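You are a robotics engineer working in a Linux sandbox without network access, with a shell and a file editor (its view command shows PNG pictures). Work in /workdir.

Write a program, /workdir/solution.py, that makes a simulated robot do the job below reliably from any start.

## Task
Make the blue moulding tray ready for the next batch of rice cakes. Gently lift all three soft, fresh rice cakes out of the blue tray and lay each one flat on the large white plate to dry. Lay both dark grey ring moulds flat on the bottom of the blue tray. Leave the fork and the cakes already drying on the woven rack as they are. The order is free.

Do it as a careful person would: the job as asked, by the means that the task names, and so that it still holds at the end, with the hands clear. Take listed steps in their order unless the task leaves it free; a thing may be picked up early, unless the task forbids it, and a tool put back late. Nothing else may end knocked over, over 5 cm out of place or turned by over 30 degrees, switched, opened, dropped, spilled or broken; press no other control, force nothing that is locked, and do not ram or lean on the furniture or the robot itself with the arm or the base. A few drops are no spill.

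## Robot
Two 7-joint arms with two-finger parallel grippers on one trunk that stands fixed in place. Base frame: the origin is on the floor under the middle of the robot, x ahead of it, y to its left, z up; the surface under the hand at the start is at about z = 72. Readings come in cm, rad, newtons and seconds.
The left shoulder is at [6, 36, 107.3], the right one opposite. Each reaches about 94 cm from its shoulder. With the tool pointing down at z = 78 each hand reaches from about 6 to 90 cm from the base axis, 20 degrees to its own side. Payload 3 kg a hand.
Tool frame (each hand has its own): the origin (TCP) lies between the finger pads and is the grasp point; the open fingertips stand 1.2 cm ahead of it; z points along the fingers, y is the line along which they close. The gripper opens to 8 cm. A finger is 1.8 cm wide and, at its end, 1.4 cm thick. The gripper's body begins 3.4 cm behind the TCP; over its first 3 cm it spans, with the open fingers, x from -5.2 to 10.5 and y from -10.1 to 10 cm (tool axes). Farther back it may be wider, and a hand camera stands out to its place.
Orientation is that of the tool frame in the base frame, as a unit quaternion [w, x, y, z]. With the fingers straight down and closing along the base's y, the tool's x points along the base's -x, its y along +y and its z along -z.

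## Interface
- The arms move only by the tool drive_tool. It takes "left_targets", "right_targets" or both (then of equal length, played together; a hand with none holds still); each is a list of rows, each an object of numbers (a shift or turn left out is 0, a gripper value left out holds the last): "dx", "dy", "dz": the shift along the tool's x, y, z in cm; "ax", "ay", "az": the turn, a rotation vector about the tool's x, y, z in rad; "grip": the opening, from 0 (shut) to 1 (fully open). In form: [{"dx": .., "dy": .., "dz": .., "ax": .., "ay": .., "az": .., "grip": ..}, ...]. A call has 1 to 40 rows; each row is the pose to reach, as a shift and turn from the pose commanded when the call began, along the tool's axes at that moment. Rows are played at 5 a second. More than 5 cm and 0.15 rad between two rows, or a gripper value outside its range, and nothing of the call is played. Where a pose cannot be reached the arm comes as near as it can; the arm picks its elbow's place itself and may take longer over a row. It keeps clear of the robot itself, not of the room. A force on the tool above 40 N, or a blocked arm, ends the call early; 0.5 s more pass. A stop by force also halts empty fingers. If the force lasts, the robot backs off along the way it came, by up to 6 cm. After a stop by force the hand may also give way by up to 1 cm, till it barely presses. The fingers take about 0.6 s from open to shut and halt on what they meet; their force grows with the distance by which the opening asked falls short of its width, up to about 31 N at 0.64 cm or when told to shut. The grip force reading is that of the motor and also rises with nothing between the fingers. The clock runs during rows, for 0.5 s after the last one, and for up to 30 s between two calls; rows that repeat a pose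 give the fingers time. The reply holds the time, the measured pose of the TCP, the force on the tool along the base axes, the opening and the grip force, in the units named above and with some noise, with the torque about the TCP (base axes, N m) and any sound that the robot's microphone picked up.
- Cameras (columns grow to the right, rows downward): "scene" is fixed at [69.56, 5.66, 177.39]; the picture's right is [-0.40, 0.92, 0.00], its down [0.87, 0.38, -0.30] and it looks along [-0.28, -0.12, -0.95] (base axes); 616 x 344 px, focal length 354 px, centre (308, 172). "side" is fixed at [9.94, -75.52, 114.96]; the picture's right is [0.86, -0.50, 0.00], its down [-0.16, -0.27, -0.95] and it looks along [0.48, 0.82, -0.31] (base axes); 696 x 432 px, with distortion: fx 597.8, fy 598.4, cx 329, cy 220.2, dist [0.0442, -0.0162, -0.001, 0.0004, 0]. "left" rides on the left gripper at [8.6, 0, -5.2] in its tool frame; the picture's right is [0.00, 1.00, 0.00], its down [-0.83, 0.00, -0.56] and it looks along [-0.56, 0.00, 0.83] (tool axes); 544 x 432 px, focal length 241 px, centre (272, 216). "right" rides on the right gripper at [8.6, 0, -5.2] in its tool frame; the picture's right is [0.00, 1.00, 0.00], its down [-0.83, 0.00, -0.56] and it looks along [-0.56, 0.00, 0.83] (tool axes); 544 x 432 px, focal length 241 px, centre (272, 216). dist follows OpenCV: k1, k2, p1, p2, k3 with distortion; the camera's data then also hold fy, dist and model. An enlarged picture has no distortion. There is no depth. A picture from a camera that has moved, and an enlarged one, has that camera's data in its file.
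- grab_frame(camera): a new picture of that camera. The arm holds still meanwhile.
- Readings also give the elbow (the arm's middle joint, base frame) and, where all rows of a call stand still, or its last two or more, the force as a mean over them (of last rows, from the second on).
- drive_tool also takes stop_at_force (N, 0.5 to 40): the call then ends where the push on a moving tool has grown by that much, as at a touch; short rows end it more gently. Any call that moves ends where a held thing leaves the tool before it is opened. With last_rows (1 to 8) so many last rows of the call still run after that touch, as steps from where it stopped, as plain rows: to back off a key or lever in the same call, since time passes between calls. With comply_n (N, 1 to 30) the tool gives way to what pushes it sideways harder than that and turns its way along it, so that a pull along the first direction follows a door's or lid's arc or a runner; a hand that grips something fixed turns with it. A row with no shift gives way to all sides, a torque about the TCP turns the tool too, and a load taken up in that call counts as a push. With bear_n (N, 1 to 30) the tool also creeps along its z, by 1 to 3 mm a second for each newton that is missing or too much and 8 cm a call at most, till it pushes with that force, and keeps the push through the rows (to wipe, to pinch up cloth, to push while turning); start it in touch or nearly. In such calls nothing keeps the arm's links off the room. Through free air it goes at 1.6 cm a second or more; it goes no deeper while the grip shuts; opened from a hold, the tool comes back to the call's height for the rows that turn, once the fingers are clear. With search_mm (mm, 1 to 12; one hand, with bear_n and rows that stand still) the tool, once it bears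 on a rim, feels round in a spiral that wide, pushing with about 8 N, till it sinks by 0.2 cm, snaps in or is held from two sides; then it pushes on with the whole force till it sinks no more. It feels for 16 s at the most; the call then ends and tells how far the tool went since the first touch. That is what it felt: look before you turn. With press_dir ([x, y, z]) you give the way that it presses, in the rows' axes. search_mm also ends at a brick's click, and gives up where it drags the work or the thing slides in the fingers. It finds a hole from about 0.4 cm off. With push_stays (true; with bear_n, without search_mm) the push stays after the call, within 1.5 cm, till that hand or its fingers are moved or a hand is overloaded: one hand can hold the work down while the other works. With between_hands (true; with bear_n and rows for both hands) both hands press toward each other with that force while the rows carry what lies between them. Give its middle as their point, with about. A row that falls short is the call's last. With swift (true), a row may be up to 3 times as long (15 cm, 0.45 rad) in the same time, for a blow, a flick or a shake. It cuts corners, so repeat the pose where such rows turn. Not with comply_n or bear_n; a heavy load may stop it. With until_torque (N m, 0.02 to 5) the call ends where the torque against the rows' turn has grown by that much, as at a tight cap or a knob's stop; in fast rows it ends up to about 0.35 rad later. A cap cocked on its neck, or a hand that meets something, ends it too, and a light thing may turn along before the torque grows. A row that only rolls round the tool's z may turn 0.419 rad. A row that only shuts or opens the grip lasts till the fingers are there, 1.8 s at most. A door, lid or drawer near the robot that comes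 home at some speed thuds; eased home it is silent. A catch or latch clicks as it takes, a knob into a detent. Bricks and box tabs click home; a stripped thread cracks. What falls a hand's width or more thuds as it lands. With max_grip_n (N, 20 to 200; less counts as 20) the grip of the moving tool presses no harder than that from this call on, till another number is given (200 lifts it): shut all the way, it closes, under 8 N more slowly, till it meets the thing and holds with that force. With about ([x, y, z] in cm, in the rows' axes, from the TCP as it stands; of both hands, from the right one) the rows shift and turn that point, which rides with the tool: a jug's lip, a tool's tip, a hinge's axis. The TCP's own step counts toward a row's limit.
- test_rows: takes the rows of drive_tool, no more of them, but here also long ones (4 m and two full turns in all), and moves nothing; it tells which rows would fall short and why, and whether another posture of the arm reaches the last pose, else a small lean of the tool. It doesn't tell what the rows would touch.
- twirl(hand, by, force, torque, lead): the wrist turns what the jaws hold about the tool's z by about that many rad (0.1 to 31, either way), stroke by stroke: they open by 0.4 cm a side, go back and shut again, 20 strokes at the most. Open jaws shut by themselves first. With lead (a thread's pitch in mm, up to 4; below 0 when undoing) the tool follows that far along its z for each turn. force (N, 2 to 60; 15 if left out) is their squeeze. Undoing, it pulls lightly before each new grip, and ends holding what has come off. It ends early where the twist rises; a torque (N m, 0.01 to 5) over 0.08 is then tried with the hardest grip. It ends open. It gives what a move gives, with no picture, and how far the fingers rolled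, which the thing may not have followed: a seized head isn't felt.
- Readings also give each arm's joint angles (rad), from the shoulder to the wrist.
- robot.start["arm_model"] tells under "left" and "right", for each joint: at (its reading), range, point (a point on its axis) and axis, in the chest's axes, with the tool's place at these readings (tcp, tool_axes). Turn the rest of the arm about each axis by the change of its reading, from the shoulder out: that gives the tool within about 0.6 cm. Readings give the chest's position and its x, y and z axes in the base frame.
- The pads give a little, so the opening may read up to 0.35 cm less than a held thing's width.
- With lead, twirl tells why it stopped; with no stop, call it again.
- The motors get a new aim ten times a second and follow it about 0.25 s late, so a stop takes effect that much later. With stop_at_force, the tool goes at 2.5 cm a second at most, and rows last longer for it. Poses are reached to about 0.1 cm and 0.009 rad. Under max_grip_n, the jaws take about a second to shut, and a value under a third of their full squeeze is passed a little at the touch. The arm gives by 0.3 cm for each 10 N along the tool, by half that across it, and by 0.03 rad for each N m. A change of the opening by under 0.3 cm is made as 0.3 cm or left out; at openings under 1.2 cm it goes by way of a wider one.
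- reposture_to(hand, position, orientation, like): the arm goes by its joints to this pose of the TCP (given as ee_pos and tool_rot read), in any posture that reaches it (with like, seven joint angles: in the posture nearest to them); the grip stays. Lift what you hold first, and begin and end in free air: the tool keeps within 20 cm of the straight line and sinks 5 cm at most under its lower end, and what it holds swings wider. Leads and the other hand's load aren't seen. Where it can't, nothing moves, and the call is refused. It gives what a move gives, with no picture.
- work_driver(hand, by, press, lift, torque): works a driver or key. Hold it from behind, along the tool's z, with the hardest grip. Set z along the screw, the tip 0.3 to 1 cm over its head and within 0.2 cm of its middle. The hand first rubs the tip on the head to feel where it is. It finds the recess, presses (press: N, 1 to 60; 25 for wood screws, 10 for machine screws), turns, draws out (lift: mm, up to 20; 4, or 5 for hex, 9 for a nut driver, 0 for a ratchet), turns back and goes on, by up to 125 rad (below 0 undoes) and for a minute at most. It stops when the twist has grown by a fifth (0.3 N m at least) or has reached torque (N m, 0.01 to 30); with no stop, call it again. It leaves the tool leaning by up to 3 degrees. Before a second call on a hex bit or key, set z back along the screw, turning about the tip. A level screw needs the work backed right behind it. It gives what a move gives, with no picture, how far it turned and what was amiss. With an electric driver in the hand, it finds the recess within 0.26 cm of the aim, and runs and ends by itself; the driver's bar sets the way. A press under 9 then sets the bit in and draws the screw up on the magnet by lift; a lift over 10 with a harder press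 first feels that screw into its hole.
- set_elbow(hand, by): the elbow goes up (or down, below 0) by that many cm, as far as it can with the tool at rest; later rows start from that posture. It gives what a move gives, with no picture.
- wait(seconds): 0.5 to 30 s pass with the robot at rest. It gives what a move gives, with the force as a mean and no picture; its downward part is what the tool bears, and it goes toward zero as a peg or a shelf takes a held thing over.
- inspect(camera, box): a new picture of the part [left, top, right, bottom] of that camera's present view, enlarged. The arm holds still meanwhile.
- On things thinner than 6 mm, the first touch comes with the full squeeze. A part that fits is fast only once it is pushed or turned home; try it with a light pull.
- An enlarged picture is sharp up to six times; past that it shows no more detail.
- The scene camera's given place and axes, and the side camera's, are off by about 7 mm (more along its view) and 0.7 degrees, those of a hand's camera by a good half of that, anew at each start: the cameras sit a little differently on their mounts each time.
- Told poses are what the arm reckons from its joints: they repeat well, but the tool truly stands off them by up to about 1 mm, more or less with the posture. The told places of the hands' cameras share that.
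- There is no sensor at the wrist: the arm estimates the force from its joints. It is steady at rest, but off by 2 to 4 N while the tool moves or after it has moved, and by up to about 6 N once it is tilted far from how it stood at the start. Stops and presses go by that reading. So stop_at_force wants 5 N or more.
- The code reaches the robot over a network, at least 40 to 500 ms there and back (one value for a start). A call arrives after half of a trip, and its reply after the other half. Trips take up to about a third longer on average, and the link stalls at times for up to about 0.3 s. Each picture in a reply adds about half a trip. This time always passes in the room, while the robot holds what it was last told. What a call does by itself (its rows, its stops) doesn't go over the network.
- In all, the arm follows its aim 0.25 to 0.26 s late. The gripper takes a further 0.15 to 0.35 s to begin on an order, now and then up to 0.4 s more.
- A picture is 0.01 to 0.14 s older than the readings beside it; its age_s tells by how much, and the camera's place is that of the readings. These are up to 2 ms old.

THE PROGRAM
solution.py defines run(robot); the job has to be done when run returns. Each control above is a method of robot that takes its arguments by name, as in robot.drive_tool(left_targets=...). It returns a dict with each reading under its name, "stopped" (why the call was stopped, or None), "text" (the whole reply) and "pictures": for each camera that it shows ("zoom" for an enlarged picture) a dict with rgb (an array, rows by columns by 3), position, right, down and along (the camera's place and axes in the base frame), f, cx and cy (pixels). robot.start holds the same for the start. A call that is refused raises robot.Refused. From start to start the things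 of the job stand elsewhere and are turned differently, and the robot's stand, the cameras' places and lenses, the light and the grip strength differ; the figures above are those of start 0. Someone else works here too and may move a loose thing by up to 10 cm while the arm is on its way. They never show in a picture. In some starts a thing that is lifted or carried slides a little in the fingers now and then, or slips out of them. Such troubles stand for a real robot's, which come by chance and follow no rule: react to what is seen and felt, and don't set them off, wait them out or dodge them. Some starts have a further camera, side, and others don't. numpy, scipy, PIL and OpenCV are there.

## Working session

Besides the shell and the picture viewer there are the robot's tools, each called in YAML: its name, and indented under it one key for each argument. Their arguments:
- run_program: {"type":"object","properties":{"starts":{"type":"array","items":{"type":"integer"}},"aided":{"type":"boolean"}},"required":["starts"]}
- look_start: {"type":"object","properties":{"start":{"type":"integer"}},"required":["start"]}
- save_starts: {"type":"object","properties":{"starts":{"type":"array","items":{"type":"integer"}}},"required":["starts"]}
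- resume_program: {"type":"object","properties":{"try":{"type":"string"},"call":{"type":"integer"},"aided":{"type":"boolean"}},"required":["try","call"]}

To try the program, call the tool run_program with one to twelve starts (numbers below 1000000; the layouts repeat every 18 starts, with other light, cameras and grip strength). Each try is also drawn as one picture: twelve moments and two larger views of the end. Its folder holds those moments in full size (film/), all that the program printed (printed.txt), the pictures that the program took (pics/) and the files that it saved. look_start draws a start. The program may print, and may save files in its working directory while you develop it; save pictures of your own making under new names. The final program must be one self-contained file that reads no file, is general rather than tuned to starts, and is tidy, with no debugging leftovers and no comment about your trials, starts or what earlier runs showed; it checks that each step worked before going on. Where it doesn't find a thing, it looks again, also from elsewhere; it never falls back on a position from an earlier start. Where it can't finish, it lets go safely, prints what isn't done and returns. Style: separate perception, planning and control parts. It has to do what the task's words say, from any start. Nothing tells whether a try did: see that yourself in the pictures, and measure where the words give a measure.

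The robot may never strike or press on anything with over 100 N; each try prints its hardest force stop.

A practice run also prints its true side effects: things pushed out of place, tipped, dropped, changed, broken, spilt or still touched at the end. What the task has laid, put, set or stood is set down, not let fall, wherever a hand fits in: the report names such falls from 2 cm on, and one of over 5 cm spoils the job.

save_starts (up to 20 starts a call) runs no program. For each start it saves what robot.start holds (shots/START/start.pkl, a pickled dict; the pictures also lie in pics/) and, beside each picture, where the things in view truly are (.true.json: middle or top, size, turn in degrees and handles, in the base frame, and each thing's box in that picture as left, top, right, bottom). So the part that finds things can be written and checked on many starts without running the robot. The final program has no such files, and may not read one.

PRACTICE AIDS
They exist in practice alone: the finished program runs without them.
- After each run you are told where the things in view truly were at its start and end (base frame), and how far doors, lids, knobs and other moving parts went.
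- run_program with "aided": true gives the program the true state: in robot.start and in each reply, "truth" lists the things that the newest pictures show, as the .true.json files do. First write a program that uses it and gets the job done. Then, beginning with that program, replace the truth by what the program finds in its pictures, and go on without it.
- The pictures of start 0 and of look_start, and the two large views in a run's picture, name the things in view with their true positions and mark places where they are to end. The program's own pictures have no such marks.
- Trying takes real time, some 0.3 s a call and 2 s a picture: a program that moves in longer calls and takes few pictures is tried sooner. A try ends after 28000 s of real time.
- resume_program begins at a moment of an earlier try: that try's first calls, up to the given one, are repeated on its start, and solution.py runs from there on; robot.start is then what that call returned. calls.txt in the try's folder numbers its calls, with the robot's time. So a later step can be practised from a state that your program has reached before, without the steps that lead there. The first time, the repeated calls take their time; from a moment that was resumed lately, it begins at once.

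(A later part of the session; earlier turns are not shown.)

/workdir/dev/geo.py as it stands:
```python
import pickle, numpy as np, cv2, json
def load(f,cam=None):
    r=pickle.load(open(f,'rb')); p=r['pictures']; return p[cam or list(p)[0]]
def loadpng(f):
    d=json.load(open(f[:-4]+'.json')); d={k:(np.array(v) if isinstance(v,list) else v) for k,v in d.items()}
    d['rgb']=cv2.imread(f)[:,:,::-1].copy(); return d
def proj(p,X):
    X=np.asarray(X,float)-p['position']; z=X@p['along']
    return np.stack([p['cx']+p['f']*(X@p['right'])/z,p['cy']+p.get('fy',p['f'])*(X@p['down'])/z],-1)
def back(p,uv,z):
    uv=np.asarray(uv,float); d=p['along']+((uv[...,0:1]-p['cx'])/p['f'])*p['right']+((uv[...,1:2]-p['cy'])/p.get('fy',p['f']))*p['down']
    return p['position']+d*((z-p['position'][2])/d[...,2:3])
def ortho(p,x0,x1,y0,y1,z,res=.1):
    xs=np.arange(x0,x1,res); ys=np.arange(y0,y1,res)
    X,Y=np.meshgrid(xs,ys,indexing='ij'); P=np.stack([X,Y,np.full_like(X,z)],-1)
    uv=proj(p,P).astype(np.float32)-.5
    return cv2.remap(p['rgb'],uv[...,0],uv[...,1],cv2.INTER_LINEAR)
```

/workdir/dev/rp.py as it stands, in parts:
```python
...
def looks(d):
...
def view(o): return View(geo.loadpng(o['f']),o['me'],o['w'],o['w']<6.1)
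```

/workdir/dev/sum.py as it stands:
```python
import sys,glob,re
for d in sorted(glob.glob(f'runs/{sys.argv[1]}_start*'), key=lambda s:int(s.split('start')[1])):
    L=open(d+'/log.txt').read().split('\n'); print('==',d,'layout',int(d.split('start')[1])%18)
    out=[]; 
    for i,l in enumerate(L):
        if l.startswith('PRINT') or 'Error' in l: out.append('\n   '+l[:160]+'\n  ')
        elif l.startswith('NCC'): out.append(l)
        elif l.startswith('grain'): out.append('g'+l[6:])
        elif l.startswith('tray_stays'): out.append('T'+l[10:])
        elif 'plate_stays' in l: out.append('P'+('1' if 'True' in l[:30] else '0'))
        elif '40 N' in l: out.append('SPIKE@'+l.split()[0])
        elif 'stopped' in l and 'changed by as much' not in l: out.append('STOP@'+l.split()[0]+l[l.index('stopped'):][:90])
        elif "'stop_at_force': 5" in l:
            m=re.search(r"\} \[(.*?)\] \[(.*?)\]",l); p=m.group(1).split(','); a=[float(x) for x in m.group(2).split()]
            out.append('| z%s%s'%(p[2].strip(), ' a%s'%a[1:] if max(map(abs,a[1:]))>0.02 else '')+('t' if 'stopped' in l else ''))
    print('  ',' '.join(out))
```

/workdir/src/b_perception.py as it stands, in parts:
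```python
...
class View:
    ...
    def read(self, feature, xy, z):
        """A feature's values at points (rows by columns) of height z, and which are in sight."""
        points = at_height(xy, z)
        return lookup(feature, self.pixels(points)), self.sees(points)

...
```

run_program:
  starts: [48,49,50,51,52,53]
  aided: true

```text
start 48: the program ran to its end; ended at 259 s after 131 calls; force stops 0; side effects: none; picture: runs/012_start48/film.png
truly, at the start (base frame, cm): fresh rice cake middle [34.9, 2.8, 73.0]; dinner plate middle [79.0, -13.3, 73.5], turned 101.0 degrees; fresh rice cake middle [28.9, 4.9, 73.0]; fresh rice cake middle [29.4, -5.4, 73.0]; ring mould middle [55.6, 8.1, 72.6], turned 37.0 degrees; blue tray top [34.3, -2.4, 72.3], turned 90.0 degrees; ring mould middle [72.8, 13.0, 72.6], turned 165.0 degrees; drying rice cake middle [49.4, 24.3, 72.7], turned -82.0 degrees; drying rice cake middle [55.7, 23.1, 72.7], turned 67.0 degrees; drying rice cake middle [43.5, 25.5, 72.8], turned 43.0 degrees; drying rice cake middle [49.2, 30.1, 72.7], turned 144.0 degrees; drying rice cake middle [55.6, 29.0, 72.7], turned -154.0 degrees; drying rice cake middle [62.0, 23.6, 72.7], turned 154.0 degrees; drying rice cake middle [37.6, 24.7, 72.7], turned 112.0 degrees; drying rice cake middle [44.0, 31.1, 72.7], turned -156.0 degrees; drying rice cake middle [62.1, 29.2, 72.7], turned -110.0 degrees
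truly, at the end (base frame, cm): fresh rice cake middle [81.7, -15.8, 73.4]; dinner plate middle [79.0, -13.3, 73.5], turned 101.0 degrees; fresh rice cake middle [75.6, -14.4, 73.6]; fresh rice cake middle [80.0, -10.0, 73.5]; ring mould middle [29.4, -7.4, 72.9], turned 37.0 degrees; blue tray top [34.7, -2.2, 72.3], turned 90.0 degrees; ring mould middle [29.3, 2.8, 72.9], turned 165.0 degrees; drying rice cake middle [44.2, 47.9, 72.7], turned 74.0 degrees; drying rice cake middle [44.0, 41.9, 72.7], turned -128.0 degrees; drying rice cake middle [50.0, 41.6, 72.8], turned 173.0 degrees; drying rice cake middle [50.9, 47.8, 72.7], turned -121.0 degrees; drying rice cake middle [38.1, 48.2, 72.7], turned -101.0 degrees; drying rice cake middle [37.6, 42.1, 72.7], turned -136.0 degrees; drying rice cake middle [43.4, 36.4, 72.7], turned 30.0 degrees; drying rice cake middle [42.7, 53.6, 72.8], turned 8.0 degrees; drying rice cake middle [49.1, 53.5, 72.8], turned -76.0 degrees
Done: the cakes lie on the plate and the rings in the tray.

start 49: the program ran to its end; ended at 301 s after 152 calls; force stops 0; side effects: none; picture: runs/012_start49/film.png
truly, at the start (base frame, cm): fresh rice cake middle [32.1, -4.2, 73.3]; dinner plate middle [76.2, -8.3, 73.4], turned 105.0 degrees; fresh rice cake middle [30.1, -10.3, 73.3]; fresh rice cake middle [40.9, -9.2, 73.2]; ring mould middle [50.9, 16.9, 72.6], turned -179.0 degrees; blue tray top [37.7, -4.5, 72.5], turned -177.0 degrees; ring mould middle [67.2, 14.0, 72.6], turned 80.0 degrees; drying rice cake middle [67.0, 23.6, 72.7], turned 154.0 degrees; drying rice cake middle [60.7, 23.1, 72.7], turned 67.0 degrees; drying rice cake middle [72.4, 23.7, 72.8], turned -113.0 degrees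; drying rice cake middle [67.1, 29.2, 72.7], turned -110.0 degrees; drying rice cake middle [60.6, 29.0, 72.7], turned -154.0 degrees; drying rice cake middle [54.4, 24.3, 72.7], turned -82.0 degrees; drying rice cake middle [72.3, 28.9, 72.8], turned -97.0 degrees; drying rice cake middle [77.7, 23.7, 72.8], turned 64.0 degrees; drying rice cake middle [54.2, 30.0, 72.7], turned 144.0 degrees
truly, at the end (base frame, cm): fresh rice cake middle [73.8, -12.1, 73.4]; dinner plate middle [76.2, -8.3, 73.4], turned 105.0 degrees; fresh rice cake middle [72.9, -5.3, 73.4]; fresh rice cake middle [79.3, -8.3, 73.5]; ring mould middle [42.8, -9.1, 73.1], turned -179.0 degrees; blue tray top [37.8, -4.6, 72.5], turned -177.0 degrees; ring mould middle [27.5, -4.9, 73.3], turned 95.0 degrees; drying rice cake middle [43.1, 48.2, 72.7], turned -101.0 degrees; drying rice cake middle [42.6, 42.1, 72.7], turned -136.0 degrees; drying rice cake middle [49.2, 47.9, 72.7], turned 74.0 degrees; drying rice cake middle [49.0, 41.9, 72.7], turned -128.0 degrees; drying rice cake middle [37.0, 47.1, 72.7], turned -151.0 degrees; drying rice cake middle [47.7, 53.6, 72.8], turned 8.0 degrees; drying rice cake middle [41.4, 53.5, 72.7], turned 80.0 degrees; drying rice cake middle [48.4, 36.4, 72.7], turned 30.0 degrees; drying rice cake middle [41.9, 36.4, 72.7], turned -90.0 degrees
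Looking again: the rice cake did not come up with the hand.
Done: the cakes lie on the plate and the rings in the tray.

start 50: the program ran to its end; ended at 265 s after 133 calls; force stops 0; side effects: none; picture: runs/012_start50/film.png
truly, at the start (base frame, cm): fresh rice cake middle [33.3, -8.2, 73.0]; dinner plate middle [71.9, -12.9, 73.4], turned 164.0 degrees; fresh rice cake middle [39.4, -10.2, 73.0]; fresh rice cake middle [38.7, 0.1, 73.0]; ring mould middle [57.9, 10.5, 72.6], turned -162.0 degrees; blue tray top [33.8, -3.0, 72.3], turned -89.0 degrees; ring mould middle [68.0, 13.0, 72.6], turned -90.0 degrees; drying rice cake middle [55.7, 23.1, 72.7], turned 67.0 degrees; drying rice cake middle [49.4, 24.3, 72.7], turned -82.0 degrees; drying rice cake middle [62.0, 23.6, 72.7], turned 154.0 degrees; drying rice cake middle [55.6, 29.0, 72.7], turned -154.0 degrees; drying rice cake middle [49.2, 30.1, 72.7], turned 144.0 degrees; drying rice cake middle [43.5, 25.5, 72.8], turned 43.0 degrees; drying rice cake middle [62.1, 29.2, 72.7], turned -110.0 degrees; drying rice cake middle [67.4, 23.7, 72.8], turned -113.0 degrees; drying rice cake middle [67.3, 28.9, 72.8], turned -97.0 degrees
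truly, at the end (base frame, cm): fresh rice cake middle [69.9, -8.9, 73.4]; dinner plate middle [71.9, -12.9, 73.4], turned 164.0 degrees; fresh rice cake middle [70.1, -15.6, 73.4]; fresh rice cake middle [75.8, -12.5, 73.6]; ring mould middle [38.8, 2.2, 72.9], turned -162.0 degrees; blue tray top [33.9, -2.9, 72.3], turned -89.0 degrees; ring mould middle [34.0, -12.4, 72.9], turned -167.0 degrees; drying rice cake middle [44.2, 47.9, 72.7], turned 74.0 degrees; drying rice cake middle [44.0, 41.9, 72.7], turned -128.0 degrees; drying rice cake middle [50.0, 41.6, 72.8], turned 173.0 degrees; drying rice cake middle [50.9, 47.8, 72.7], turned -121.0 degrees; drying rice cake middle [38.1, 48.2, 72.7], turned -101.0 degrees; drying rice cake middle [37.6, 42.1, 72.7], turned -136.0 degrees; drying rice cake middle [42.7, 53.6, 72.8], turned 8.0 degrees; drying rice cake middle [43.4, 36.4, 72.7], turned 30.0 degrees; drying rice cake middle [49.1, 53.5, 72.8], turned -76.0 degrees
Done: the cakes lie on the plate and the rings in the tray.

start 51: the program ran to its end; ended at 267 s after 132 calls; force stops 0; side effects: none; picture: runs/012_start51/film.png
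truly, at the start (base frame, cm): fresh rice cake middle [38.3, -3.2, 73.0]; dinner plate middle [70.4, -4.8, 73.2], turned 89.0 degrees; fresh rice cake middle [44.4, -5.2, 73.0]; fresh rice cake middle [43.7, 5.1, 73.0]; ring mould middle [64.2, 16.4, 72.6], turned 153.0 degrees; blue tray top [38.9, 2.0, 72.3], turned -89.0 degrees; ring mould middle [73.0, 18.0, 72.6], turned -90.0 degrees; drying rice cake middle [54.4, 29.3, 72.7], turned -82.0 degrees; drying rice cake middle [54.2, 35.0, 72.7], turned 144.0 degrees; drying rice cake middle [60.7, 28.1, 72.7], turned 67.0 degrees; drying rice cake middle [60.6, 34.0, 72.7], turned -154.0 degrees; drying rice cake middle [48.5, 30.5, 72.8], turned 43.0 degrees; drying rice cake middle [49.0, 36.1, 72.7], turned -156.0 degrees; drying rice cake middle [60.3, 40.2, 72.7], turned -164.0 degrees; drying rice cake middle [54.1, 40.9, 72.7], turned -48.0 degrees; drying rice cake middle [67.0, 28.6, 72.7], turned 154.0 degrees
truly, at the end (base frame, cm): fresh rice cake middle [68.7, -1.5, 73.3]; dinner plate middle [70.4, -4.8, 73.2], turned 89.0 degrees; fresh rice cake middle [68.8, -8.0, 73.3]; fresh rice cake middle [74.4, -4.8, 73.3]; ring mould middle [43.5, 7.2, 72.9], turned 154.0 degrees; blue tray top [38.9, 2.0, 72.3], turned -89.0 degrees; ring mould middle [44.3, -3.0, 72.9], turned -90.0 degrees; drying rice cake middle [42.6, 47.1, 72.7], turned -136.0 degrees; drying rice cake middle [49.0, 46.9, 72.7], turned -128.0 degrees; drying rice cake middle [41.9, 41.4, 72.7], turned -90.0 degrees; drying rice cake middle [48.4, 41.4, 72.7], turned 30.0 degrees; drying rice cake middle [43.1, 53.2, 72.7], turned -101.0 degrees; drying rice cake middle [36.3, 45.8, 72.8], turned -41.0 degrees; drying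 rice cake middle [49.2, 52.9, 72.7], turned 74.0 degrees; drying rice cake middle [43.6, 35.9, 72.7], turned -108.0 degrees; drying rice cake middle [49.0, 36.1, 72.7], turned -156.0 degrees
Done: the cakes lie on the plate and the rings in the tray.

start 52: the program ran to its end; ended at 307 s after 137 calls; force stops 0; side effects: none; picture: runs/012_start52/film.png
truly, at the start (base frame, cm): fresh rice cake middle [33.3, -13.2, 73.0]; dinner plate middle [72.9, -12.1, 73.4], turned 94.0 degrees; fresh rice cake middle [39.4, -15.2, 73.0]; fresh rice cake middle [38.7, -4.9, 73.0]; ring mould middle [53.4, -4.4, 72.6], turned 0.0 degrees; blue tray top [33.8, -8.0, 72.3], turned -89.0 degrees; ring mould middle [69.4, 9.8, 72.6], turned -97.0 degrees; drying rice cake middle [55.7, 18.1, 72.7], turned 67.0 degrees; drying rice cake middle [49.4, 19.3, 72.7], turned -82.0 degrees; drying rice cake middle [55.6, 24.0, 72.7], turned -154.0 degrees; drying rice cake middle [62.0, 18.6, 72.7], turned 154.0 degrees; stained tin lid middle [64.8, -39.8, 65.7], turned -88.0 degrees; drying rice cake middle [62.1, 24.2, 72.7], turned -110.0 degrees; drying rice cake middle [49.2, 25.1, 72.7], turned 144.0 degrees; drying rice cake middle [43.5, 20.5, 72.8], turned 43.0 degrees; drying rice cake middle [67.4, 18.7, 72.8], turned -113.0 degrees
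truly, at the end (base frame, cm): fresh rice cake middle [72.3, -3.2, 73.4]; dinner plate middle [74.1, -6.5, 73.5], turned 93.0 degrees; fresh rice cake middle [72.4, -9.6, 73.4]; fresh rice cake middle [78.4, -6.3, 73.6]; ring mould middle [38.6, -3.0, 72.9], turned 0.0 degrees; blue tray top [33.9, -8.0, 72.3], turned -89.0 degrees; ring mould middle [34.1, -17.8, 72.9], turned -105.0 degrees; drying rice cake middle [44.2, 42.9, 72.7], turned 74.0 degrees; drying rice cake middle [42.7, 48.6, 72.8], turned 8.0 degrees; drying rice cake middle [50.9, 42.8, 72.7], turned -121.0 degrees; drying rice cake middle [38.1, 43.2, 72.7], turned -101.0 degrees; drying rice cake middle [44.0, 36.9, 72.7], turned -128.0 degrees; drying rice cake middle [36.4, 48.6, 72.7], turned 80.0 degrees; drying rice cake middle [50.0, 36.6, 72.8], turned 173.0 degrees; drying rice cake middle [37.6, 37.1, 72.7], turned -136.0 degrees; drying rice cake middle [36.7, 53.9, 72.8], turned -145.0 degrees
Done: the cakes lie on the plate and the rings in the tray.

start 53: the program ran to its end; ended at 261 s after 133 calls; force stops 0; side effects: none; picture: runs/012_start53/film.png
truly, at the start (base frame, cm): fresh rice cake middle [33.3, -8.2, 73.0]; dinner plate middle [75.6, -10.2, 73.5], turned -128.0 degrees; fresh rice cake middle [39.4, -10.2, 73.0]; fresh rice cake middle [38.7, 0.1, 73.0]; ring mould middle [52.5, 12.9, 72.6], turned 179.0 degrees; blue tray top [33.8, -3.0, 72.3], turned -89.0 degrees; ring mould middle [68.1, 15.5, 72.6], turned -8.0 degrees; drying rice cake middle [62.0, 23.6, 72.7], turned 154.0 degrees; drying rice cake middle [55.7, 23.1, 72.7], turned 67.0 degrees; drying rice cake middle [62.1, 29.2, 72.7], turned -110.0 degrees;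 drying rice cake middle [55.6, 29.0, 72.7], turned -154.0 degrees; drying rice cake middle [67.4, 23.7, 72.8], turned -113.0 degrees; drying rice cake middle [49.4, 24.3, 72.7], turned -82.0 degrees; drying rice cake middle [67.3, 28.9, 72.8], turned -97.0 degrees; drying rice cake middle [49.2, 30.1, 72.7], turned 144.0 degrees; drying rice cake middle [62.0, 34.6, 72.7], turned -11.0 degrees
truly, at the end (base frame, cm): fresh rice cake middle [73.9, -6.7, 73.5]; dinner plate middle [75.6, -10.2, 73.5], turned -128.0 degrees; fresh rice cake middle [73.9, -13.3, 73.5]; fresh rice cake middle [79.7, -10.0, 73.7]; ring mould middle [39.1, -7.8, 72.9], turned 179.0 degrees; blue tray top [33.8, -3.0, 72.3], turned -89.0 degrees; ring mould middle [38.4, 2.0, 72.9], turned -27.0 degrees; drying rice cake middle [44.2, 47.9, 72.7], turned 74.0 degrees; drying rice cake middle [44.0, 41.9, 72.7], turned -128.0 degrees; drying rice cake middle [50.0, 41.6, 72.8], turned 173.0 degrees; drying rice cake middle [50.9, 47.8, 72.7], turned -121.0 degrees; drying rice cake middle [38.1, 48.2, 72.7], turned -101.0 degrees; drying rice cake middle [37.6, 42.1, 72.7], turned -136.0 degrees; drying rice cake middle [43.4, 36.4, 72.7], turned 30.0 degrees; drying rice cake middle [42.7, 53.6, 72.8], turned 8.0 degrees; drying rice cake middle [49.1, 53.5, 72.8], turned -76.0 degrees
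Done: the cakes lie on the plate and the rings in the tray.
```

```bash
cd /workdir && python3 dev/sum.py 012; grep -v "^ *observe\|plan_set_down" runs/012_start49/log.txt | cut -c1-330 | sed -n 1,60p
```

```text
== runs/012_start48 layout 12
   | z73.54t g0.1661 NCC 0.95 [-2  0] g0.0975 P1 | z74.53 | z73.54t g0.0955 NCC 0.9 [-1  0] g0.0994 P1 | z74.46 | z73.63 a[-0.1, -0.0]t g0.1137 NCC 0.9 [-3  0] g0.136 P1 | z74.63 a[-0.1, 0.0] | z73.26t T 0.0 0.0 | z73.67t | z73.32t T 0.0 0.0 | z73.73t 
   PRINT Done: the cakes lie on the plate and the rings in the tray.
  
== runs/012_start49 layout 13
   | z73.86t g0.0557 NCC 0.92 [-16   1] | z74.08 
   PRINT Looking again: the rice cake did not come up with the hand.
   | z73.77t g0.0931 NCC 0.94 [-2  0] g0.1508 P1 | z74.54 | z73.97 a[-0.1, -0.0]t g0.1138 NCC 0.93 [-3  0] g0.0941 P1 | z74.61 a[-0.11, -0.01] | z73.82t g0.1569 NCC 0.94 [-3  0] g0.1068 P1 | z74.52 | z73.21t T 0.0 0.0 | z73.86t | z73.2t T 0.0 0.0 | z74.1t 
   PRINT Done: the cakes lie on the plate and the rings in the tray.
  
== runs/012_start50 layout 14
   | z73.56t g0.2043 NCC 0.92 [-2  0] g0.1993 P1 | z74.56 | z73.57t g0.1283 NCC 0.91 [-2  0] g0.0996 P1 | z74.56 | z73.67 a[-0.1, -0.01]t g0.1874 NCC 0.93 [-3  0] g0.1268 P1 | z74.55 a[-0.1, -0.0] | z73.21t T 0.0 0.0 | z73.66t | z73.24t T 0.0 0.0 | z73.67t 
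   PRINT Done: the cakes lie on the plate and the rings in the tray.
  
== runs/012_start51 layout 15
   | z73.54t g0.1707 NCC 0.92 [-2  0] g0.1911 P1 | z74.53 | z73.54t g0.0819 NCC 0.95 [-1  0] g0.0788 P1 | z74.58 | z73.64 a[-0.1, 0.0]t g0.1508 NCC 0.92 [-3  0] g0.1149 P1 | z74.62 a[-0.1, -0.0] | z73.22t T 0.0 0.0 | z73.73t | z73.25t T 0.0 0.0 | z73.7t 
   PRINT Done: the cakes lie on the plate and the rings in the tray.
  
== runs/012_start52 layout 16
   | z73.53t g0.1604 NCC 0.94 [-2  0] g0.1425 P0 g0.1467 g0.1468 P1 | z74.57 | z73.54t g0.0763 NCC 0.94 [-1  0] g0.0754 P1 | z74.54 | z73.63 a[-0.1, -0.0]t g0.13 NCC 0.91 [-3  0] g0.1063 P1 | z74.58 a[-0.1, -0.0] | z73.25t T 0.0 0.0 | z73.71t | z73.32t T 0.0 0.0 | z73.82t 
   PRINT Done: the cakes lie on the plate and the rings in the tray.
  
== runs/012_start53 layout 17
   | z73.52t g0.1821 NCC 0.97 [-1  0] g0.2017 P1 | z74.5 | z73.53t g0.092 NCC 0.95 [-1  0] g0.085 P1 | z74.5 | z73.62 a[-0.1, -0.0]t g0.1505 NCC 0.93 [-2  0] g0.1376 P1 | z74.56 a[-0.11, 0.0] | z73.24t T 0.0 0.0 | z73.75t | z73.23t T 0.0 0.0 | z73.7t 
   PRINT Done: the cakes lie on the plate and the rings in the tray.
  
1 t 3.0 l 12  [44.98, 44.95, 105.03] [ 0. -0. -0.] F [0.6, -1.1, 1.7] w 8.0 0.1  
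2 t 5.5 r 9  [63.1, -3.0, 105.87] [-0.  -0.1 -0. ] F [-0.9, -1.1, 0.2] w 8.0 0.0  
3 LOOK right [('fresh', [32.1, -4.2, 73.3]), ('dinne', [76.2, -8.3, 73.4]), ('fresh', [30.1, -10.3, 73.3]), ('fresh', [40.9, -9.2, 73.2]), ('ring ', [50.9, 16.9, 72.6]), ('blue ', [37.7, -4.5, 72.5]), ('ring ', [67.2, 14.0, 72.6])]
   measure_mount_error (array([-0.13, -0.01, -0.03]), np.float64(0.4564482569694519)) cpu 0.1
4 t 8.2 r 9  [41.33, -5.06, 104.22] [ 0.   -0.35 -0.  ] F [1.4, -0.3, 0.5] w 8.0 0.1  
5 LOOK right [('fresh', [32.1, -4.2, 73.3]), ('dinne', [76.2, -8.3, 73.4]), ('fresh', [30.1, -10.3, 73.3]), ('fresh', [40.9, -9.2, 73.2]), ('ring ', [50.9, 16.9, 72.6]), ('blue ', [37.7, -4.5, 72.5]), ('ring ', [67.2, 14.0, 72.6]), ('blue ', [37.7, -4.5, 74.8]), ('fork', [43.5, -0.6, 73.0])]
   measure_mount_error (array([-0.13, -0.01, -0.03]), np.float64(0.48836278915405273)) cpu 0.1
   read_scene ({'tray': Tray(xy=array([37.46, -4.54]), yaw=np.float64(0.04267848998421477)), 'plate': Plate(xy=array([75.94, -8.19]))}, [('rice', 'tray', '[40.67 -9.13]', 1.0), ('rice', 'tray', '[ 29.91 -10.37]', 1.0), ('rice', 'tray', '[31.97 -4.26]', 1.0), ('ring', 'rack', '[50.95 17.01]', 1.0), ('ring', 'rack', '[67.18 14.08]
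   plan_grasp (Pose(position=array([40.67, -9.13, 73.57]), angles=array([-1.05, -0.  ,  0.  ])), np.float64(0.1293509705270953)) cpu 0.0
   plan_grasp (Pose(position=array([ 29.93, -10.33,  73.65]), angles=array([ 1.05, -0.1 ,  0.  ])), np.float64(3.0556645413941186)) cpu 0.0
   plan_grasp (Pose(position=array([31.97, -4.26, 73.57]), angles=array([ 0.6, -0. ,  0. ])), np.float64(0.07200000000000072)) cpu 0.0
6 t 13.8 r 11  [31.87, -4.15, 80.87] [ 0.6  -0.    0.01] F [0.9, -0.6, 1.4] w 8.0 0.0  
7 LOOK right [('fresh', [32.1, -4.2, 73.3]), ('dinne', [76.2, -8.3, 73.4]), ('fresh', [30.1, -10.3, 73.3]), ('fresh', [40.9, -9.2, 73.2]), ('ring ', [50.9, 16.9, 72.6]), ('blue ', [37.7, -4.5, 72.5]), ('ring ', [67.2, 14.0, 72.6]), ('blue ', [37.7, -4.5, 74.8]), ('fork', [43.5, -0.6, 73.0])]
   measure_mount_error (array([-0.13, -0.01, -0.03]), np.float64(0.5036035180091858)) cpu 0.1
   plan_grasp (Pose(position=array([32.23, -4.12, 73.57]), angles=array([ 0.6, -0. ,  0. ])), np.float64(5.551115123125783e-16)) cpu 0.0
8 t 15.5 r 1  [31.9, -4.16, 80.89] [ 0.6  -0.    0.01] F [1.0, -0.6, 1.2] w 6.4 0.2  
9 t 16.9 r 4  [32.24, -4.19, 80.78] [ 0.6  0.  -0. ] F [-1.3, -0.5, 0.9] w 6.4 0.0  
10 t 20.8 r 16 {'stop_at_force': 10} [32.21, -4.11, 74.79] [ 0.61  0.   -0.  ] F [-1.0, -1.1, 0.9] w 6.4 0.2  
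11 t 23.6 r 16 {'stop_at_force': 5} [32.24, -4.03, 73.86] [ 0.61  0.   -0.  ] F [-0.4, -1.3, 1.7] w 6.4 0.0 stopped in row 11 (right hand): the force on the tool changed by as much as was asked; the commanded pose now  
12 t 24.6 r 1  [32.26, -4.14, 73.85] [ 0.61  0.   -0.  ] F [0.1, -0.5, 0.8] w 4.51 0.5  
13 t 26.2 r 1  [32.26, -4.14, 73.85] [ 0.61  0.   -0.  ] F [0.1, -0.5, 0.8] w 4.12 0.1  
14 t 28.0 r 6  [32.19, -4.09, 75.06] [ 0.61  0.   -0.  ] F [0.4, -0.4, -0.9] w 4.12 0.1  
15 LOOK right [('fresh', [32.1, -4.3, 73.3]), ('dinne', [76.2, -8.3, 73.4]), ('fresh', [30.1, -10.4, 73.3]), ('fresh', [41.0, -9.3, 73.2]), ('ring ', [50.9, 16.9, 72.6]), ('blue ', [37.7, -4.6, 72.5]), ('ring ', [67.2, 14.0, 72.6]), ('blue ', [37.7, -4.6, 74.8]), ('fork', [43.5, -0.6, 73.0])]
16 t 29.9 r 5  [32.26, -4.09, 75.77] [ 0.61  0.   -0.  ] F [-0.2, -0.4, -1.7] w 4.12 0.1  
17 LOOK right [('fresh', [32.1, -4.3, 73.3]), ('dinne', [76.2, -8.3, 73.4]), ('fresh', [30.1, -10.4, 73.3]), ('fresh', [41.0, -9.3, 73.2]), ('ring ', [50.9, 16.9, 72.6]), ('blue ', [37.7, -4.6, 72.5]), ('ring ', [67.2, 14.0, 72.6]), ('blue ', [37.7, -4.6, 74.8]), ('fork', [43.5, -0.6, 73.0])]
grain 0.0557
NCC 0.92 [-16   1]
18 t 33.8 r 15 {'stop_at_force': 5} [32.18, -4.09, 74.08] [ 0.61  0.   -0.  ] F [0.4, -0.5, 1.7] w 4.12 0.0  
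19 t 35.0 r 1  [32.18, -4.09, 74.08] [ 0.61  0.   -0.  ] F [0.4, -0.5, 1.7] w 5.32 0.1  
20 t 37.5 r 9  [32.18, -4.08, 76.55] [ 0.61  0.   -0.  ] F [1.0, -0.1, -1.0] w 5.32 0.0  
21 t 39.4 r 6  [32.21, -4.09, 80.75] [ 0.61  0.   -0.  ] F [1.3, 0.0, -0.3] w 5.32 0.0  
22 t 40.6 r 1  [32.2, -4.09, 80.75] [ 0.61  0.   -0.  ] F [1.2, -0.1, -0.3] w 8.0 0.0  
PRINT Looking again: the rice cake did not come up with the hand.
23 t 43.5 r 11  [41.38, -5.12, 104.15] [-0.01 -0.35  0.  ] F [-0.8, 0.6, 0.3] w 8.0 0.1  
24 LOOK right [('fresh', [32.1, -4.3, 73.3]), ('dinne', [76.2, -8.3, 73.4]), ('fresh', [30.1, -10.4, 73.3]), ('fresh', [41.0, -9.3, 73.2]), ('ring ', [50.9, 16.9, 72.6]), ('blue ', [37.7, -4.6, 72.5]), ('ring ', [67.2, 14.0, 72.6]), ('blue ', [37.7, -4.6, 74.8]), ('fork', [43.5, -0.6, 73.0])]
   measure_mount_error (array([-0.13, -0.01, -0.04]), np.float64(0.48676252365112305)) cpu 0.1
25 t 46.2 r 9  [63.04, -2.93, 105.88] [ 0.  -0.1  0. ] F [-0.1, 0.8, 0.6] w 8.0 0.0  
26 LOOK right [('fresh', [32.1, -4.3, 73.3]), ('dinne', [76.2, -8.3, 73.4]), ('fresh', [30.1, -10.4, 73.3]), ('fresh', [41.0, -9.3, 73.2]), ('ring ', [50.9, 16.9, 72.6]), ('blue ', [37.7, -4.6, 72.5]), ('ring ', [67.2, 14.0, 72.6])]
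   read_scene ({'tray': Tray(xy=array([37.48, -4.59]), yaw=np.float64(0.043197772017940825)), 'plate': Plate(xy=array([75.57, -8.34]))}, [('rice', 'tray', '[ 29.93 -10.42]', 1.0), ('rice', 'tray', '[40.69 -9.18]', 1.0), ('rice', 'tray', '[31.93 -4.32]', 1.0), ('ring', 'rack', '[67.19 14.05]', 1.0), ('ring', 'rack', '[50.75 17.1 
   plan_grasp (Pose(position=array([ 29.96, -10.37,  73.65]), angles=array([ 1.05, -0.1 ,  0.  ])), np.float64(3.0556645413941186)) cpu 0.0
   plan_grasp (Pose(position=array([40.69, -9.18, 73.57]), angles=array([-1.05, -0.  ,  0.  ])), np.float64(0.12600000000000086)) cpu 0.0
   plan_grasp (Pose(position=array([31.93, -4.32, 73.57]), angles=array([ 1.05, -0.  ,  0.  ])), np.float64(4.026000000000001)) cpu 0.0
27 t 51.9 r 12  [40.73, -9.2, 80.84] [-1.05  0.   -0.  ] F [0.8, -0.9, 1.6] w 8.0 0.0  
28 LOOK right [('fresh', [32.1, -4.3, 73.3]), ('dinne', [76.2, -8.3, 73.4]), ('fresh', [30.1, -10.4, 73.3]), ('fresh', [41.0, -9.3, 73.2]), ('ring ', [50.9, 16.9, 72.6]), ('blue ', [37.7, -4.6, 72.5]), ('ring ', [67.2, 14.0, 72.6]), ('blue ', [37.7, -4.6, 74.8]), ('fork', [43.5, -0.6, 73.0]), ('steel', [43.3, -38.1, 66.6])]
   plan_grasp (Pose(position=array([40.86, -9.2 , 73.57]), angles=array([-1.2, -0. ,  0. ])), np.float64(0.018000000000000595)) cpu 0.0
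29 t 53.5 r 1  [40.81, -9.21, 80.83] [-1.05  0.   -0.  ] F [0.5, -0.9, 1.4] w 6.4 0.1  
30 t 55.1 r 5  [40.81, -9.22, 80.82] [-1.2 -0.  -0. ] F [1.4, 0.1, 0.7] w 6.4 0.1  
31 t 59.0 r 16 {'stop_at_force': 10} [40.93, -9.19, 74.69] [-1.2 -0.   0. ] F [0.1, 0.1, 0.4] w 6.4 0.1  
32 t 62.2 r 16 {'stop_at_force': 5} [40.92, -9.15, 73.77] [-1.2  0.   0. ] F [0.6, -0.4, 1.0] w 6.4 0.1 stopped in row 11 (right hand): the force on the tool changed by as much as was asked; the commanded pose now  
33 t 64.4 r 1  [40.87, -9.18, 73.78] [-1.2 -0.   0. ] F [0.6, -0.4, 0.2] w 4.61 0.1  
34 t 65.6 r 1  [40.87, -9.18, 73.78] [-1.2 -0.   0. ] F [0.6, -0.4, 0.2] w 4.09 0.4  
35 t 67.5 r 6  [40.85, -9.22, 74.93] [-1.2 -0.   0. ] F [0.8, 0.0, -0.8] w 4.09 0.8  
36 LOOK right [('fresh', [32.2, -4.3, 73.3]), ('dinne', [76.2, -8.3, 73.4]), ('fresh', [30.2, -10.3, 73.3]), ('fresh', [40.9, -9.3, 74.1]), ('ring ', [50.9, 16.9, 72.6]), ('blue ', [37.8, -4.5, 72.5]), ('ring ', [67.2, 14.0, 72.6]), ('blue ', [37.8, -4.5, 74.8]), ('fork', [43.5, -0.6, 73.0]), ('steel', [43.3, -38.1, 66.6]), ('pl
37 t 69.3 r 5  [40.85, -9.17, 75.62] [-1.2 -0.   0. ] F [0.6, 0.3, -1.0] w 4.09 0.3  
38 LOOK right [('fresh', [32.2, -4.3, 73.3]), ('dinne', [76.2, -8.3, 73.4]), ('fresh', [30.2, -10.3, 73.3]), ('fresh', [40.9, -9.3, 74.7]), ('ring ', [50.9, 16.9, 72.6]), ('blue ', [37.8, -4.5, 72.5]), ('ring ', [67.2, 14.0, 72.6]), ('blue ', [37.8, -4.5, 74.8]), ('fork', [43.5, -0.6, 73.0]), ('steel', [43.3, -38.1, 66.6]), ('pl
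grain 0.0931
NCC 0.94 [-2  0]
39 t 76.4 r 28  [79.24, -8.5, 80.76] [-0.  0. -0.] F [-1.3, -2.0, 0.9] w 4.09 0.6  
40 LOOK right [('fresh', [32.2, -4.3, 73.3]), ('dinne', [76.2, -8.3, 73.4]), ('fresh', [30.2, -10.3, 73.3]), ('fresh', [79.3, -8.6, 79.9]), ('ring ', [50.9, 16.9, 72.6]), ('blue ', [37.8, -4.5, 72.5]), ('ring ', [67.2, 14.0, 72.6]), ('stain', [69.8, -34.8, 65.7])]
grain 0.1508
```

```bash
cd /workdir && cat > /tmp/t.py <<'E'
exec(open('dev/rp.py').read())
import cv2
ims=[]
for d,ns in (('012_start49',(7,15,17)),('012_start49',(28,36,38))):
    L=looks('runs/'+d)
    ims.append(np.hstack([view(o).picture['rgb'][120:400,110:430] for o in L if o['n'] in ns]))
cv2.imwrite('/tmp/o.png',cv2.resize(np.vstack(ims)[...,::-1],None,fx=1.6,fy=1.6))
E
python3 /tmp/t.py; grep -n "LOOK\| t " runs/010_start40/log.txt | cut -c1-200 | sed -n 8,22p
```

```text
20:8 t 14.3 r 1  [43.49, 4.67, 80.77] [-0.15 -0.   -0.  ] F [0.4, -0.7, 1.9] w 6.4 0.0  
21:9 t 15.7 r 4  [43.48, 4.82, 80.79] [-0.15 -0.   -0.  ] F [0.4, -0.5, 1.6] w 6.4 0.0  
22:10 t 19.6 r 16 {'stop_at_force': 10} [43.46, 4.93, 74.79] [-0.15  0.    0.  ] F [-0.1, -0.3, 1.9] w 6.4 0.0  
23:11 t 22.9 r 16 {'stop_at_force': 5} [43.45, 4.9, 73.53] [-0.15  0.    0.  ] F [1.0, 0.4, 1.3] w 6.4 0.0 stopped in row 13 (right hand): the force on the tool changed by as much as was asked; the co
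24:12 t 24.9 r 1  [43.46, 4.9, 73.52] [-0.15  0.    0.  ] F [0.9, 0.2, 1.3] w 4.05 0.1  
25:13 t 26.8 r 6  [43.51, 4.88, 74.72] [-0.15  0.    0.  ] F [0.4, 0.0, 1.5] w 4.05 0.0  
26:14 LOOK right [('fresh', [38.3, -3.2, 73.0]), ('dinne', [76.9, -5.1, 73.4]), ('fresh', [44.4, -5.2, 73.0]), ('fresh', [43.7, 5.0, 73.0]), ('ring ', [59.6, 18.1, 72.6]), ('blue ', [38.9, 2.0, 72.3])
27:15 t 28.7 r 5  [43.49, 4.88, 75.4] [-0.15  0.    0.  ] F [0.7, 0.6, 0.7] w 4.05 0.1  
28:16 LOOK right [('fresh', [38.3, -3.2, 73.0]), ('dinne', [76.9, -5.1, 73.4]), ('fresh', [44.4, -5.2, 73.0]), ('fresh', [43.7, 5.0, 73.0]), ('ring ', [59.6, 18.1, 72.6]), ('blue ', [38.9, 2.0, 72.3])
31:17 t 32.6 r 15 {'stop_at_force': 5} [43.45, 4.91, 73.76] [-0.15  0.    0.  ] F [1.6, 0.2, 1.8] w 4.05 0.0  
32:18 t 33.7 r 1  [43.45, 4.92, 73.77] [-0.15  0.    0.  ] F [1.8, 0.1, 1.7] w 5.55 0.1  
33:19 t 36.1 r 9  [43.42, 4.88, 76.21] [-0.15  0.    0.  ] F [0.1, 0.6, 0.4] w 5.55 0.0  
34:20 t 38.0 r 6  [43.46, 4.92, 80.86] [-0.15  0.    0.  ] F [1.3, 0.1, 0.3] w 5.55 0.0  
35:21 t 39.2 r 1  [43.45, 4.92, 80.85] [-0.15  0.    0.  ] F [1.2, 0.0, 0.5] w 7.95 0.0  
37:22 t 41.9 r 10  [41.43, -4.93, 104.13] [ 0.   -0.35 -0.  ] F [0.6, -1.1, 0.5] w 7.95 0.2  
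```

View /tmp/o.png

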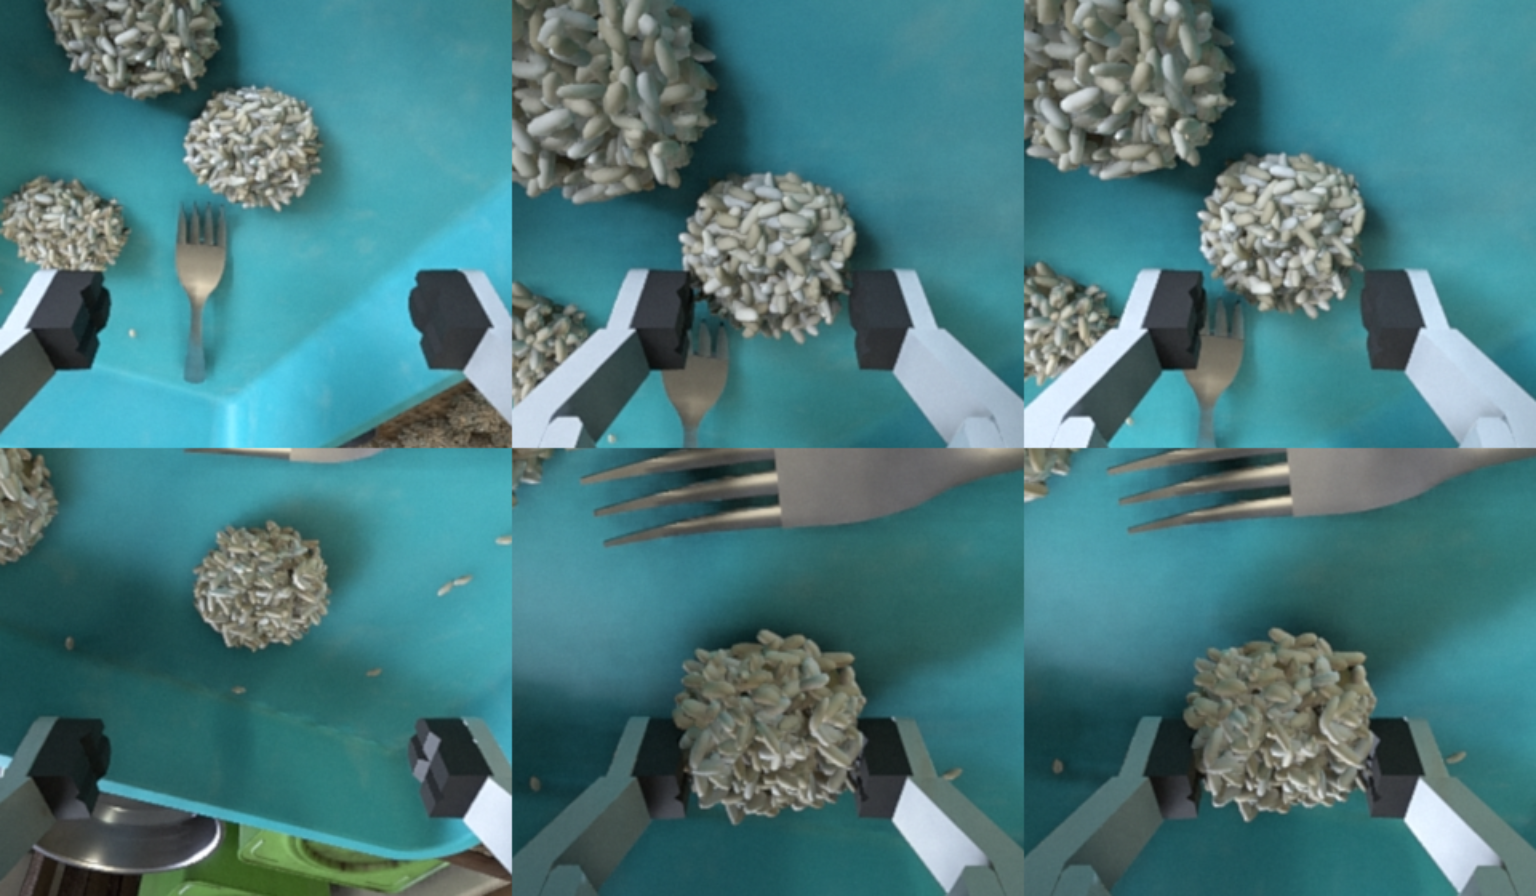

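```bash
cd /workdir && ls runs | tr '\n' ' '; ls dev; for d in runs/00[1-6]_*; do echo "== $d"; head -c 1500 $d/printed.txt; done | cut -c1-220 | head -150
```

```text
002_start0 003_start0 004_start0 005_start19 005_start20 005_start21 005_start23 005_start25 005_start26 005_start27 005_start29 005_start30 005_start31 005_start34 005_start35 006_start0 006_start19 006_start23 007_start23 008_start19 008_start20 008_start21 008_start22 008_start24 008_start25 008_start26 008_start28 009_start19 009_start20 010_start36 010_start37 010_start38 010_start39 010_start40 010_start41 011_start42 011_start43 011_start44 011_start45 011_start46 011_start47 011_start59 012_start48 012_start49 012_start50 012_start51 012_start52 012_start53 build.sh
ed.py
ev2.py
ev_plate.py
exp_body.py
exp_grip.py
exp_hold.py
far.py
geo.py
hook.py
lib.py
m.png
m2.png
mont.py
ov.py
ov0.png
ov1.png
ov2.png
rp.py
sum.py
t1.py
t2.py
t3.py
t4.py
t5.py
t6.py
t7.py
t8.py
t9.py
tc.py
tcol.py
tfit.py
tp.py
tq.py
== runs/002_start0
clock: 1.4
left_ee_pos: [49.95, 44.98, 105.02]
left_tool_rot: [-0.001, -0.001, 1.0, -0.002]
left_contact_force: [0.6, 0.0, 0.2]
left_torque: [0.16, 0.0, 0.02]
left_width: 8.02
left_finger_force: 0.0
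left_joint angles: [-0.056, -0.274, -0.141, 2.424, -0.042, 0.993, -0.168]
left_elbow: [5.32, 37.1, 139.91]
right_ee_pos: [64.31, -17.71, 105.4]
right_tool_rot: [0.0, 0.0, 1.0, 0.0]
right_contact_force: [-0.6, 0.8, 0.9]
right_torque: [-0.17, -0.05, -0.02]
right_width: 8.02
right_finger_force: 0.1
right_joint angles: [0.234, 0.204, 0.077, 1.848, -0.017, 1.089, 0.316]
right_elbow: [19.89, -32.0, 136.61]
left joints allow a turn about the tool's z of: [4.189, -2.269]
chest position: [0.02, -0.01, 107.3]
chest axes: [[1.0, 0.0001, -0.0001], [-0.0001, 1.0, 0.0001], [0.0001, -0.0001, 1.0]]
['stopped', 'text', 'clock', 'left_ee_pos', 'left_tool_rot', 'left_contact_force', 'left_torque', 'left_width', 'left_finger_force', 'left_joint angles', 'left_elbow', 'right_ee_pos', 'right_tool_rot', 'right_contact_for
 t 10.7 p [38.76, 5.09, 73.75] F [0.7, 0.4, 0.7] w 8.02 ff 0.2 None
w7.0 t 12.2 p [38.76, 5.08, 73.75] F [0.8, 0.4, 0.5] w 6.99 ff 0.1 None
   wait t 13.3 p [38.76, 5.08, 73.75] F [0.6, 0.4, 0.6] w 6.99 ff 0.1 None
[{'name': 'fresh rice cake', 'centre': [33.3, -3.2, 73.0], 'corners': [[35.== runs/003_start0
stopped stopped in row 15 (right hand): the force on the tool changed by as much as was asked; the commanded pose now lies on the row's line, as far along as the tool got
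plate centre t 8.0 p [65.21, -6.06, 73.85] F [0.4, -1.2, 1.7] w 0.0 ff 23.4 stopped in row 15 (right hand): the force on the tool changed by as much as was asked; the commanded pose now lies on the row's line, as far alo
stopped stopped in row 4 (right hand): the force on the tool changed by as much as was asked; the commanded pose now lies on the row's line, as far along as the tool got
plate r5 t 11.4 p [60.2, -6.07, 75.32] F [0.5, 0.3, 3.1] w 0.0 ff 22.2 stopped in row 4 (right hand): the force on the tool changed by as much as was asked; the commanded pose now lies on the row's line, as far along as 
stopped stopped in row 7 (right hand): the force on the tool changed by as much as was asked; the commanded pose now lies on the row's line, as far along as the tool got
plate r7 t 14.9 p [58.28, -6.14, 75.51] F [0.5, -1.0, 2.6] w 0.0 ff 22.5 stopped in row 7 (right hand): the force on the tool changed by as much as was asked; the commanded pose now lies on the row's line, as far along a
stopped stopped in row 12 (right hand): the force on the tool changed by as much as was asked; the commanded pose now lies on the row's line, as far along as the tool got
plate r10 t 19.4 p [55.27, -6.0, 75.71] F [0.0, -0.5, 1.0] w 0.0 ff 22.5 stopped in row 12 (right hand): the fo== runs/004_start0
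at t 6.3 p [38.73, 5.03, 73.68] F [0.9, -1.6, 1.2] w 6.99 ff 0.2 None
w4.90 t 7.7 p [38.73, 5.03, 73.68] F [1.0, -1.4, 1.1] w 4.9 ff 0.0 None
   wait t 8.7 p [38.73, 5.04, 73.68] F [0.9, -1.5, 1.1] w 4.9 ff 0.0 None
   lifted t 10.1 p [38.71, 5.09, 75.25] F [-0.1, -0.9, 1.6] w 4.9 ff 0.1 None
      ([38.7, 5.1, 73.0], 74.1, [[41.2, 5.0, 72.7], [37.7, 7.5, 73.2], [36.1, 5.0, 72.8], [38.5, 2.6, 73.3]])
w4.75 t 15.2 p [38.7, 5.12, 73.71] F [0.9, -0.5, -0.7] w 4.83 ff 0.1 None
   wait t 16.2 p [38.71, 5.12, 73.71] F [0.9, -0.5, -0.6] w 4.71 ff 0.1 None
   lifted t 17.4 p [38.63, 5.05, 75.15] F [-0.9, -0.3, -1.2] w 4.71 ff 0.1 None
      ([38.7, 5.1, 73.0], 74.1, [[41.2, 5.0, 72.7], [37.7, 7.5, 73.2], [36.1, 5.0, 72.8], [38.6, 2.7, 73.0]])
w4.60 t 21.2 p [38.76, 5.15, 73.75] F [0.2, 0.0, 0.9] w 4.6 ff 0.1 None
   wait t 22.3 p [38.76, 5.15, 73.75] F [0.2, -0.1, 1.0] w 4.6 ff 0.4 None
   lifted t 23.5 p [38.73, 5.11, 75.18] F [1.0, -1.8, -1.5] w 4.6 ff 0.0 None
      ([38.7, 5.1, 73.0], 74.1, [[41.2, 5.0, 72.7], [37.7, 7.5, 73.1], [36.1, 5.0, 72.8], [38.5, 2.8, 73.0]])
w4.45 t 27.4 p [38.67, 5.11, 73.73] F [1.3, 0.4, 2.3] w 4.41 ff 0.5 None
   wait t 28.4 p [38.67, 5.11, 73.73] F [1.2, 0.3, 2.3] w 4.41 ff 0.3 None
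   lifted t 29.6 p [38.67, 5.1, 75.15] F [0.2, -1.4, -0.9] w 4.41 ff 0.3 None
      ([38.7, 5.1, 74.0], 75.1, [[39.9, 2.9, 73.9], [40.8, 6.1, 73.6], [37.1, 7.1, 74.0], [37.1, 2.9, 74.0]])
at t 37.1 p [39.36, -5.16, 73.69] F [-0.8, -0.8, 0.9] w 7.03 ff 0.1 None
w4.80 t 42.== runs/005_start19
== runs/005_start20
== runs/005_start21
== runs/005_start23
== runs/005_start25
== runs/005_start26
== runs/005_start27
== runs/005_start29
== runs/005_start30
== runs/005_start31
== runs/005_start34
== runs/005_start35
== runs/006_start0
Looking again: the rice cake did not come up with the hand.
Looking again: the rice cake did not come up with the hand.
Looking again: the rice cake did not come up with the hand.
Looking again: the rice cake did not come up with the hand.
Looking again: the rice cake did not come up with the hand.
Looking again: the rice cake did not come up with the hand.
Looking again: the ring mould could not be brought to the tray.
Looking again: no way to take a ring mould.
Not done: a rice cake does not lie well in the plate.
== runs/006_start19
Looking again: the rice cake did not come up with the hand.
Looking again: the rice cake did not come up with the hand.
Looking again: the rice cake did not come up with the hand.
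Looking again: the rice cake did not come up with the hand.
Looking again: the rice cake did not come up with the hand.
Looking again: the rice cake did not come up with the hand.
Looking again: the rice cake did not come up with the hand.
Not done: a rice cake does not lie well in the plate.
== runs/006_start23
Looking again: no free place in reach for a rice cake.
Looking again: no free place in reach for a rice cake.
Looking again: no free place in reach for a rice cake.
Looking again: no free place in reach for a rice cake.
Looking again: no free place in reach for a rice cake.
Looking again: no free place in reach for a rice cake.
Looking again: no free place in reach for a rice cake.
Looking again: no free place in reach for a rice cake.
Looking again: the ring mould could not be brought to the tray.
Looking again: no free place in reach for a ring mould.
Not done: a rice cake does not lie well in the plate; a rice cake does not lie well in the plate.
```

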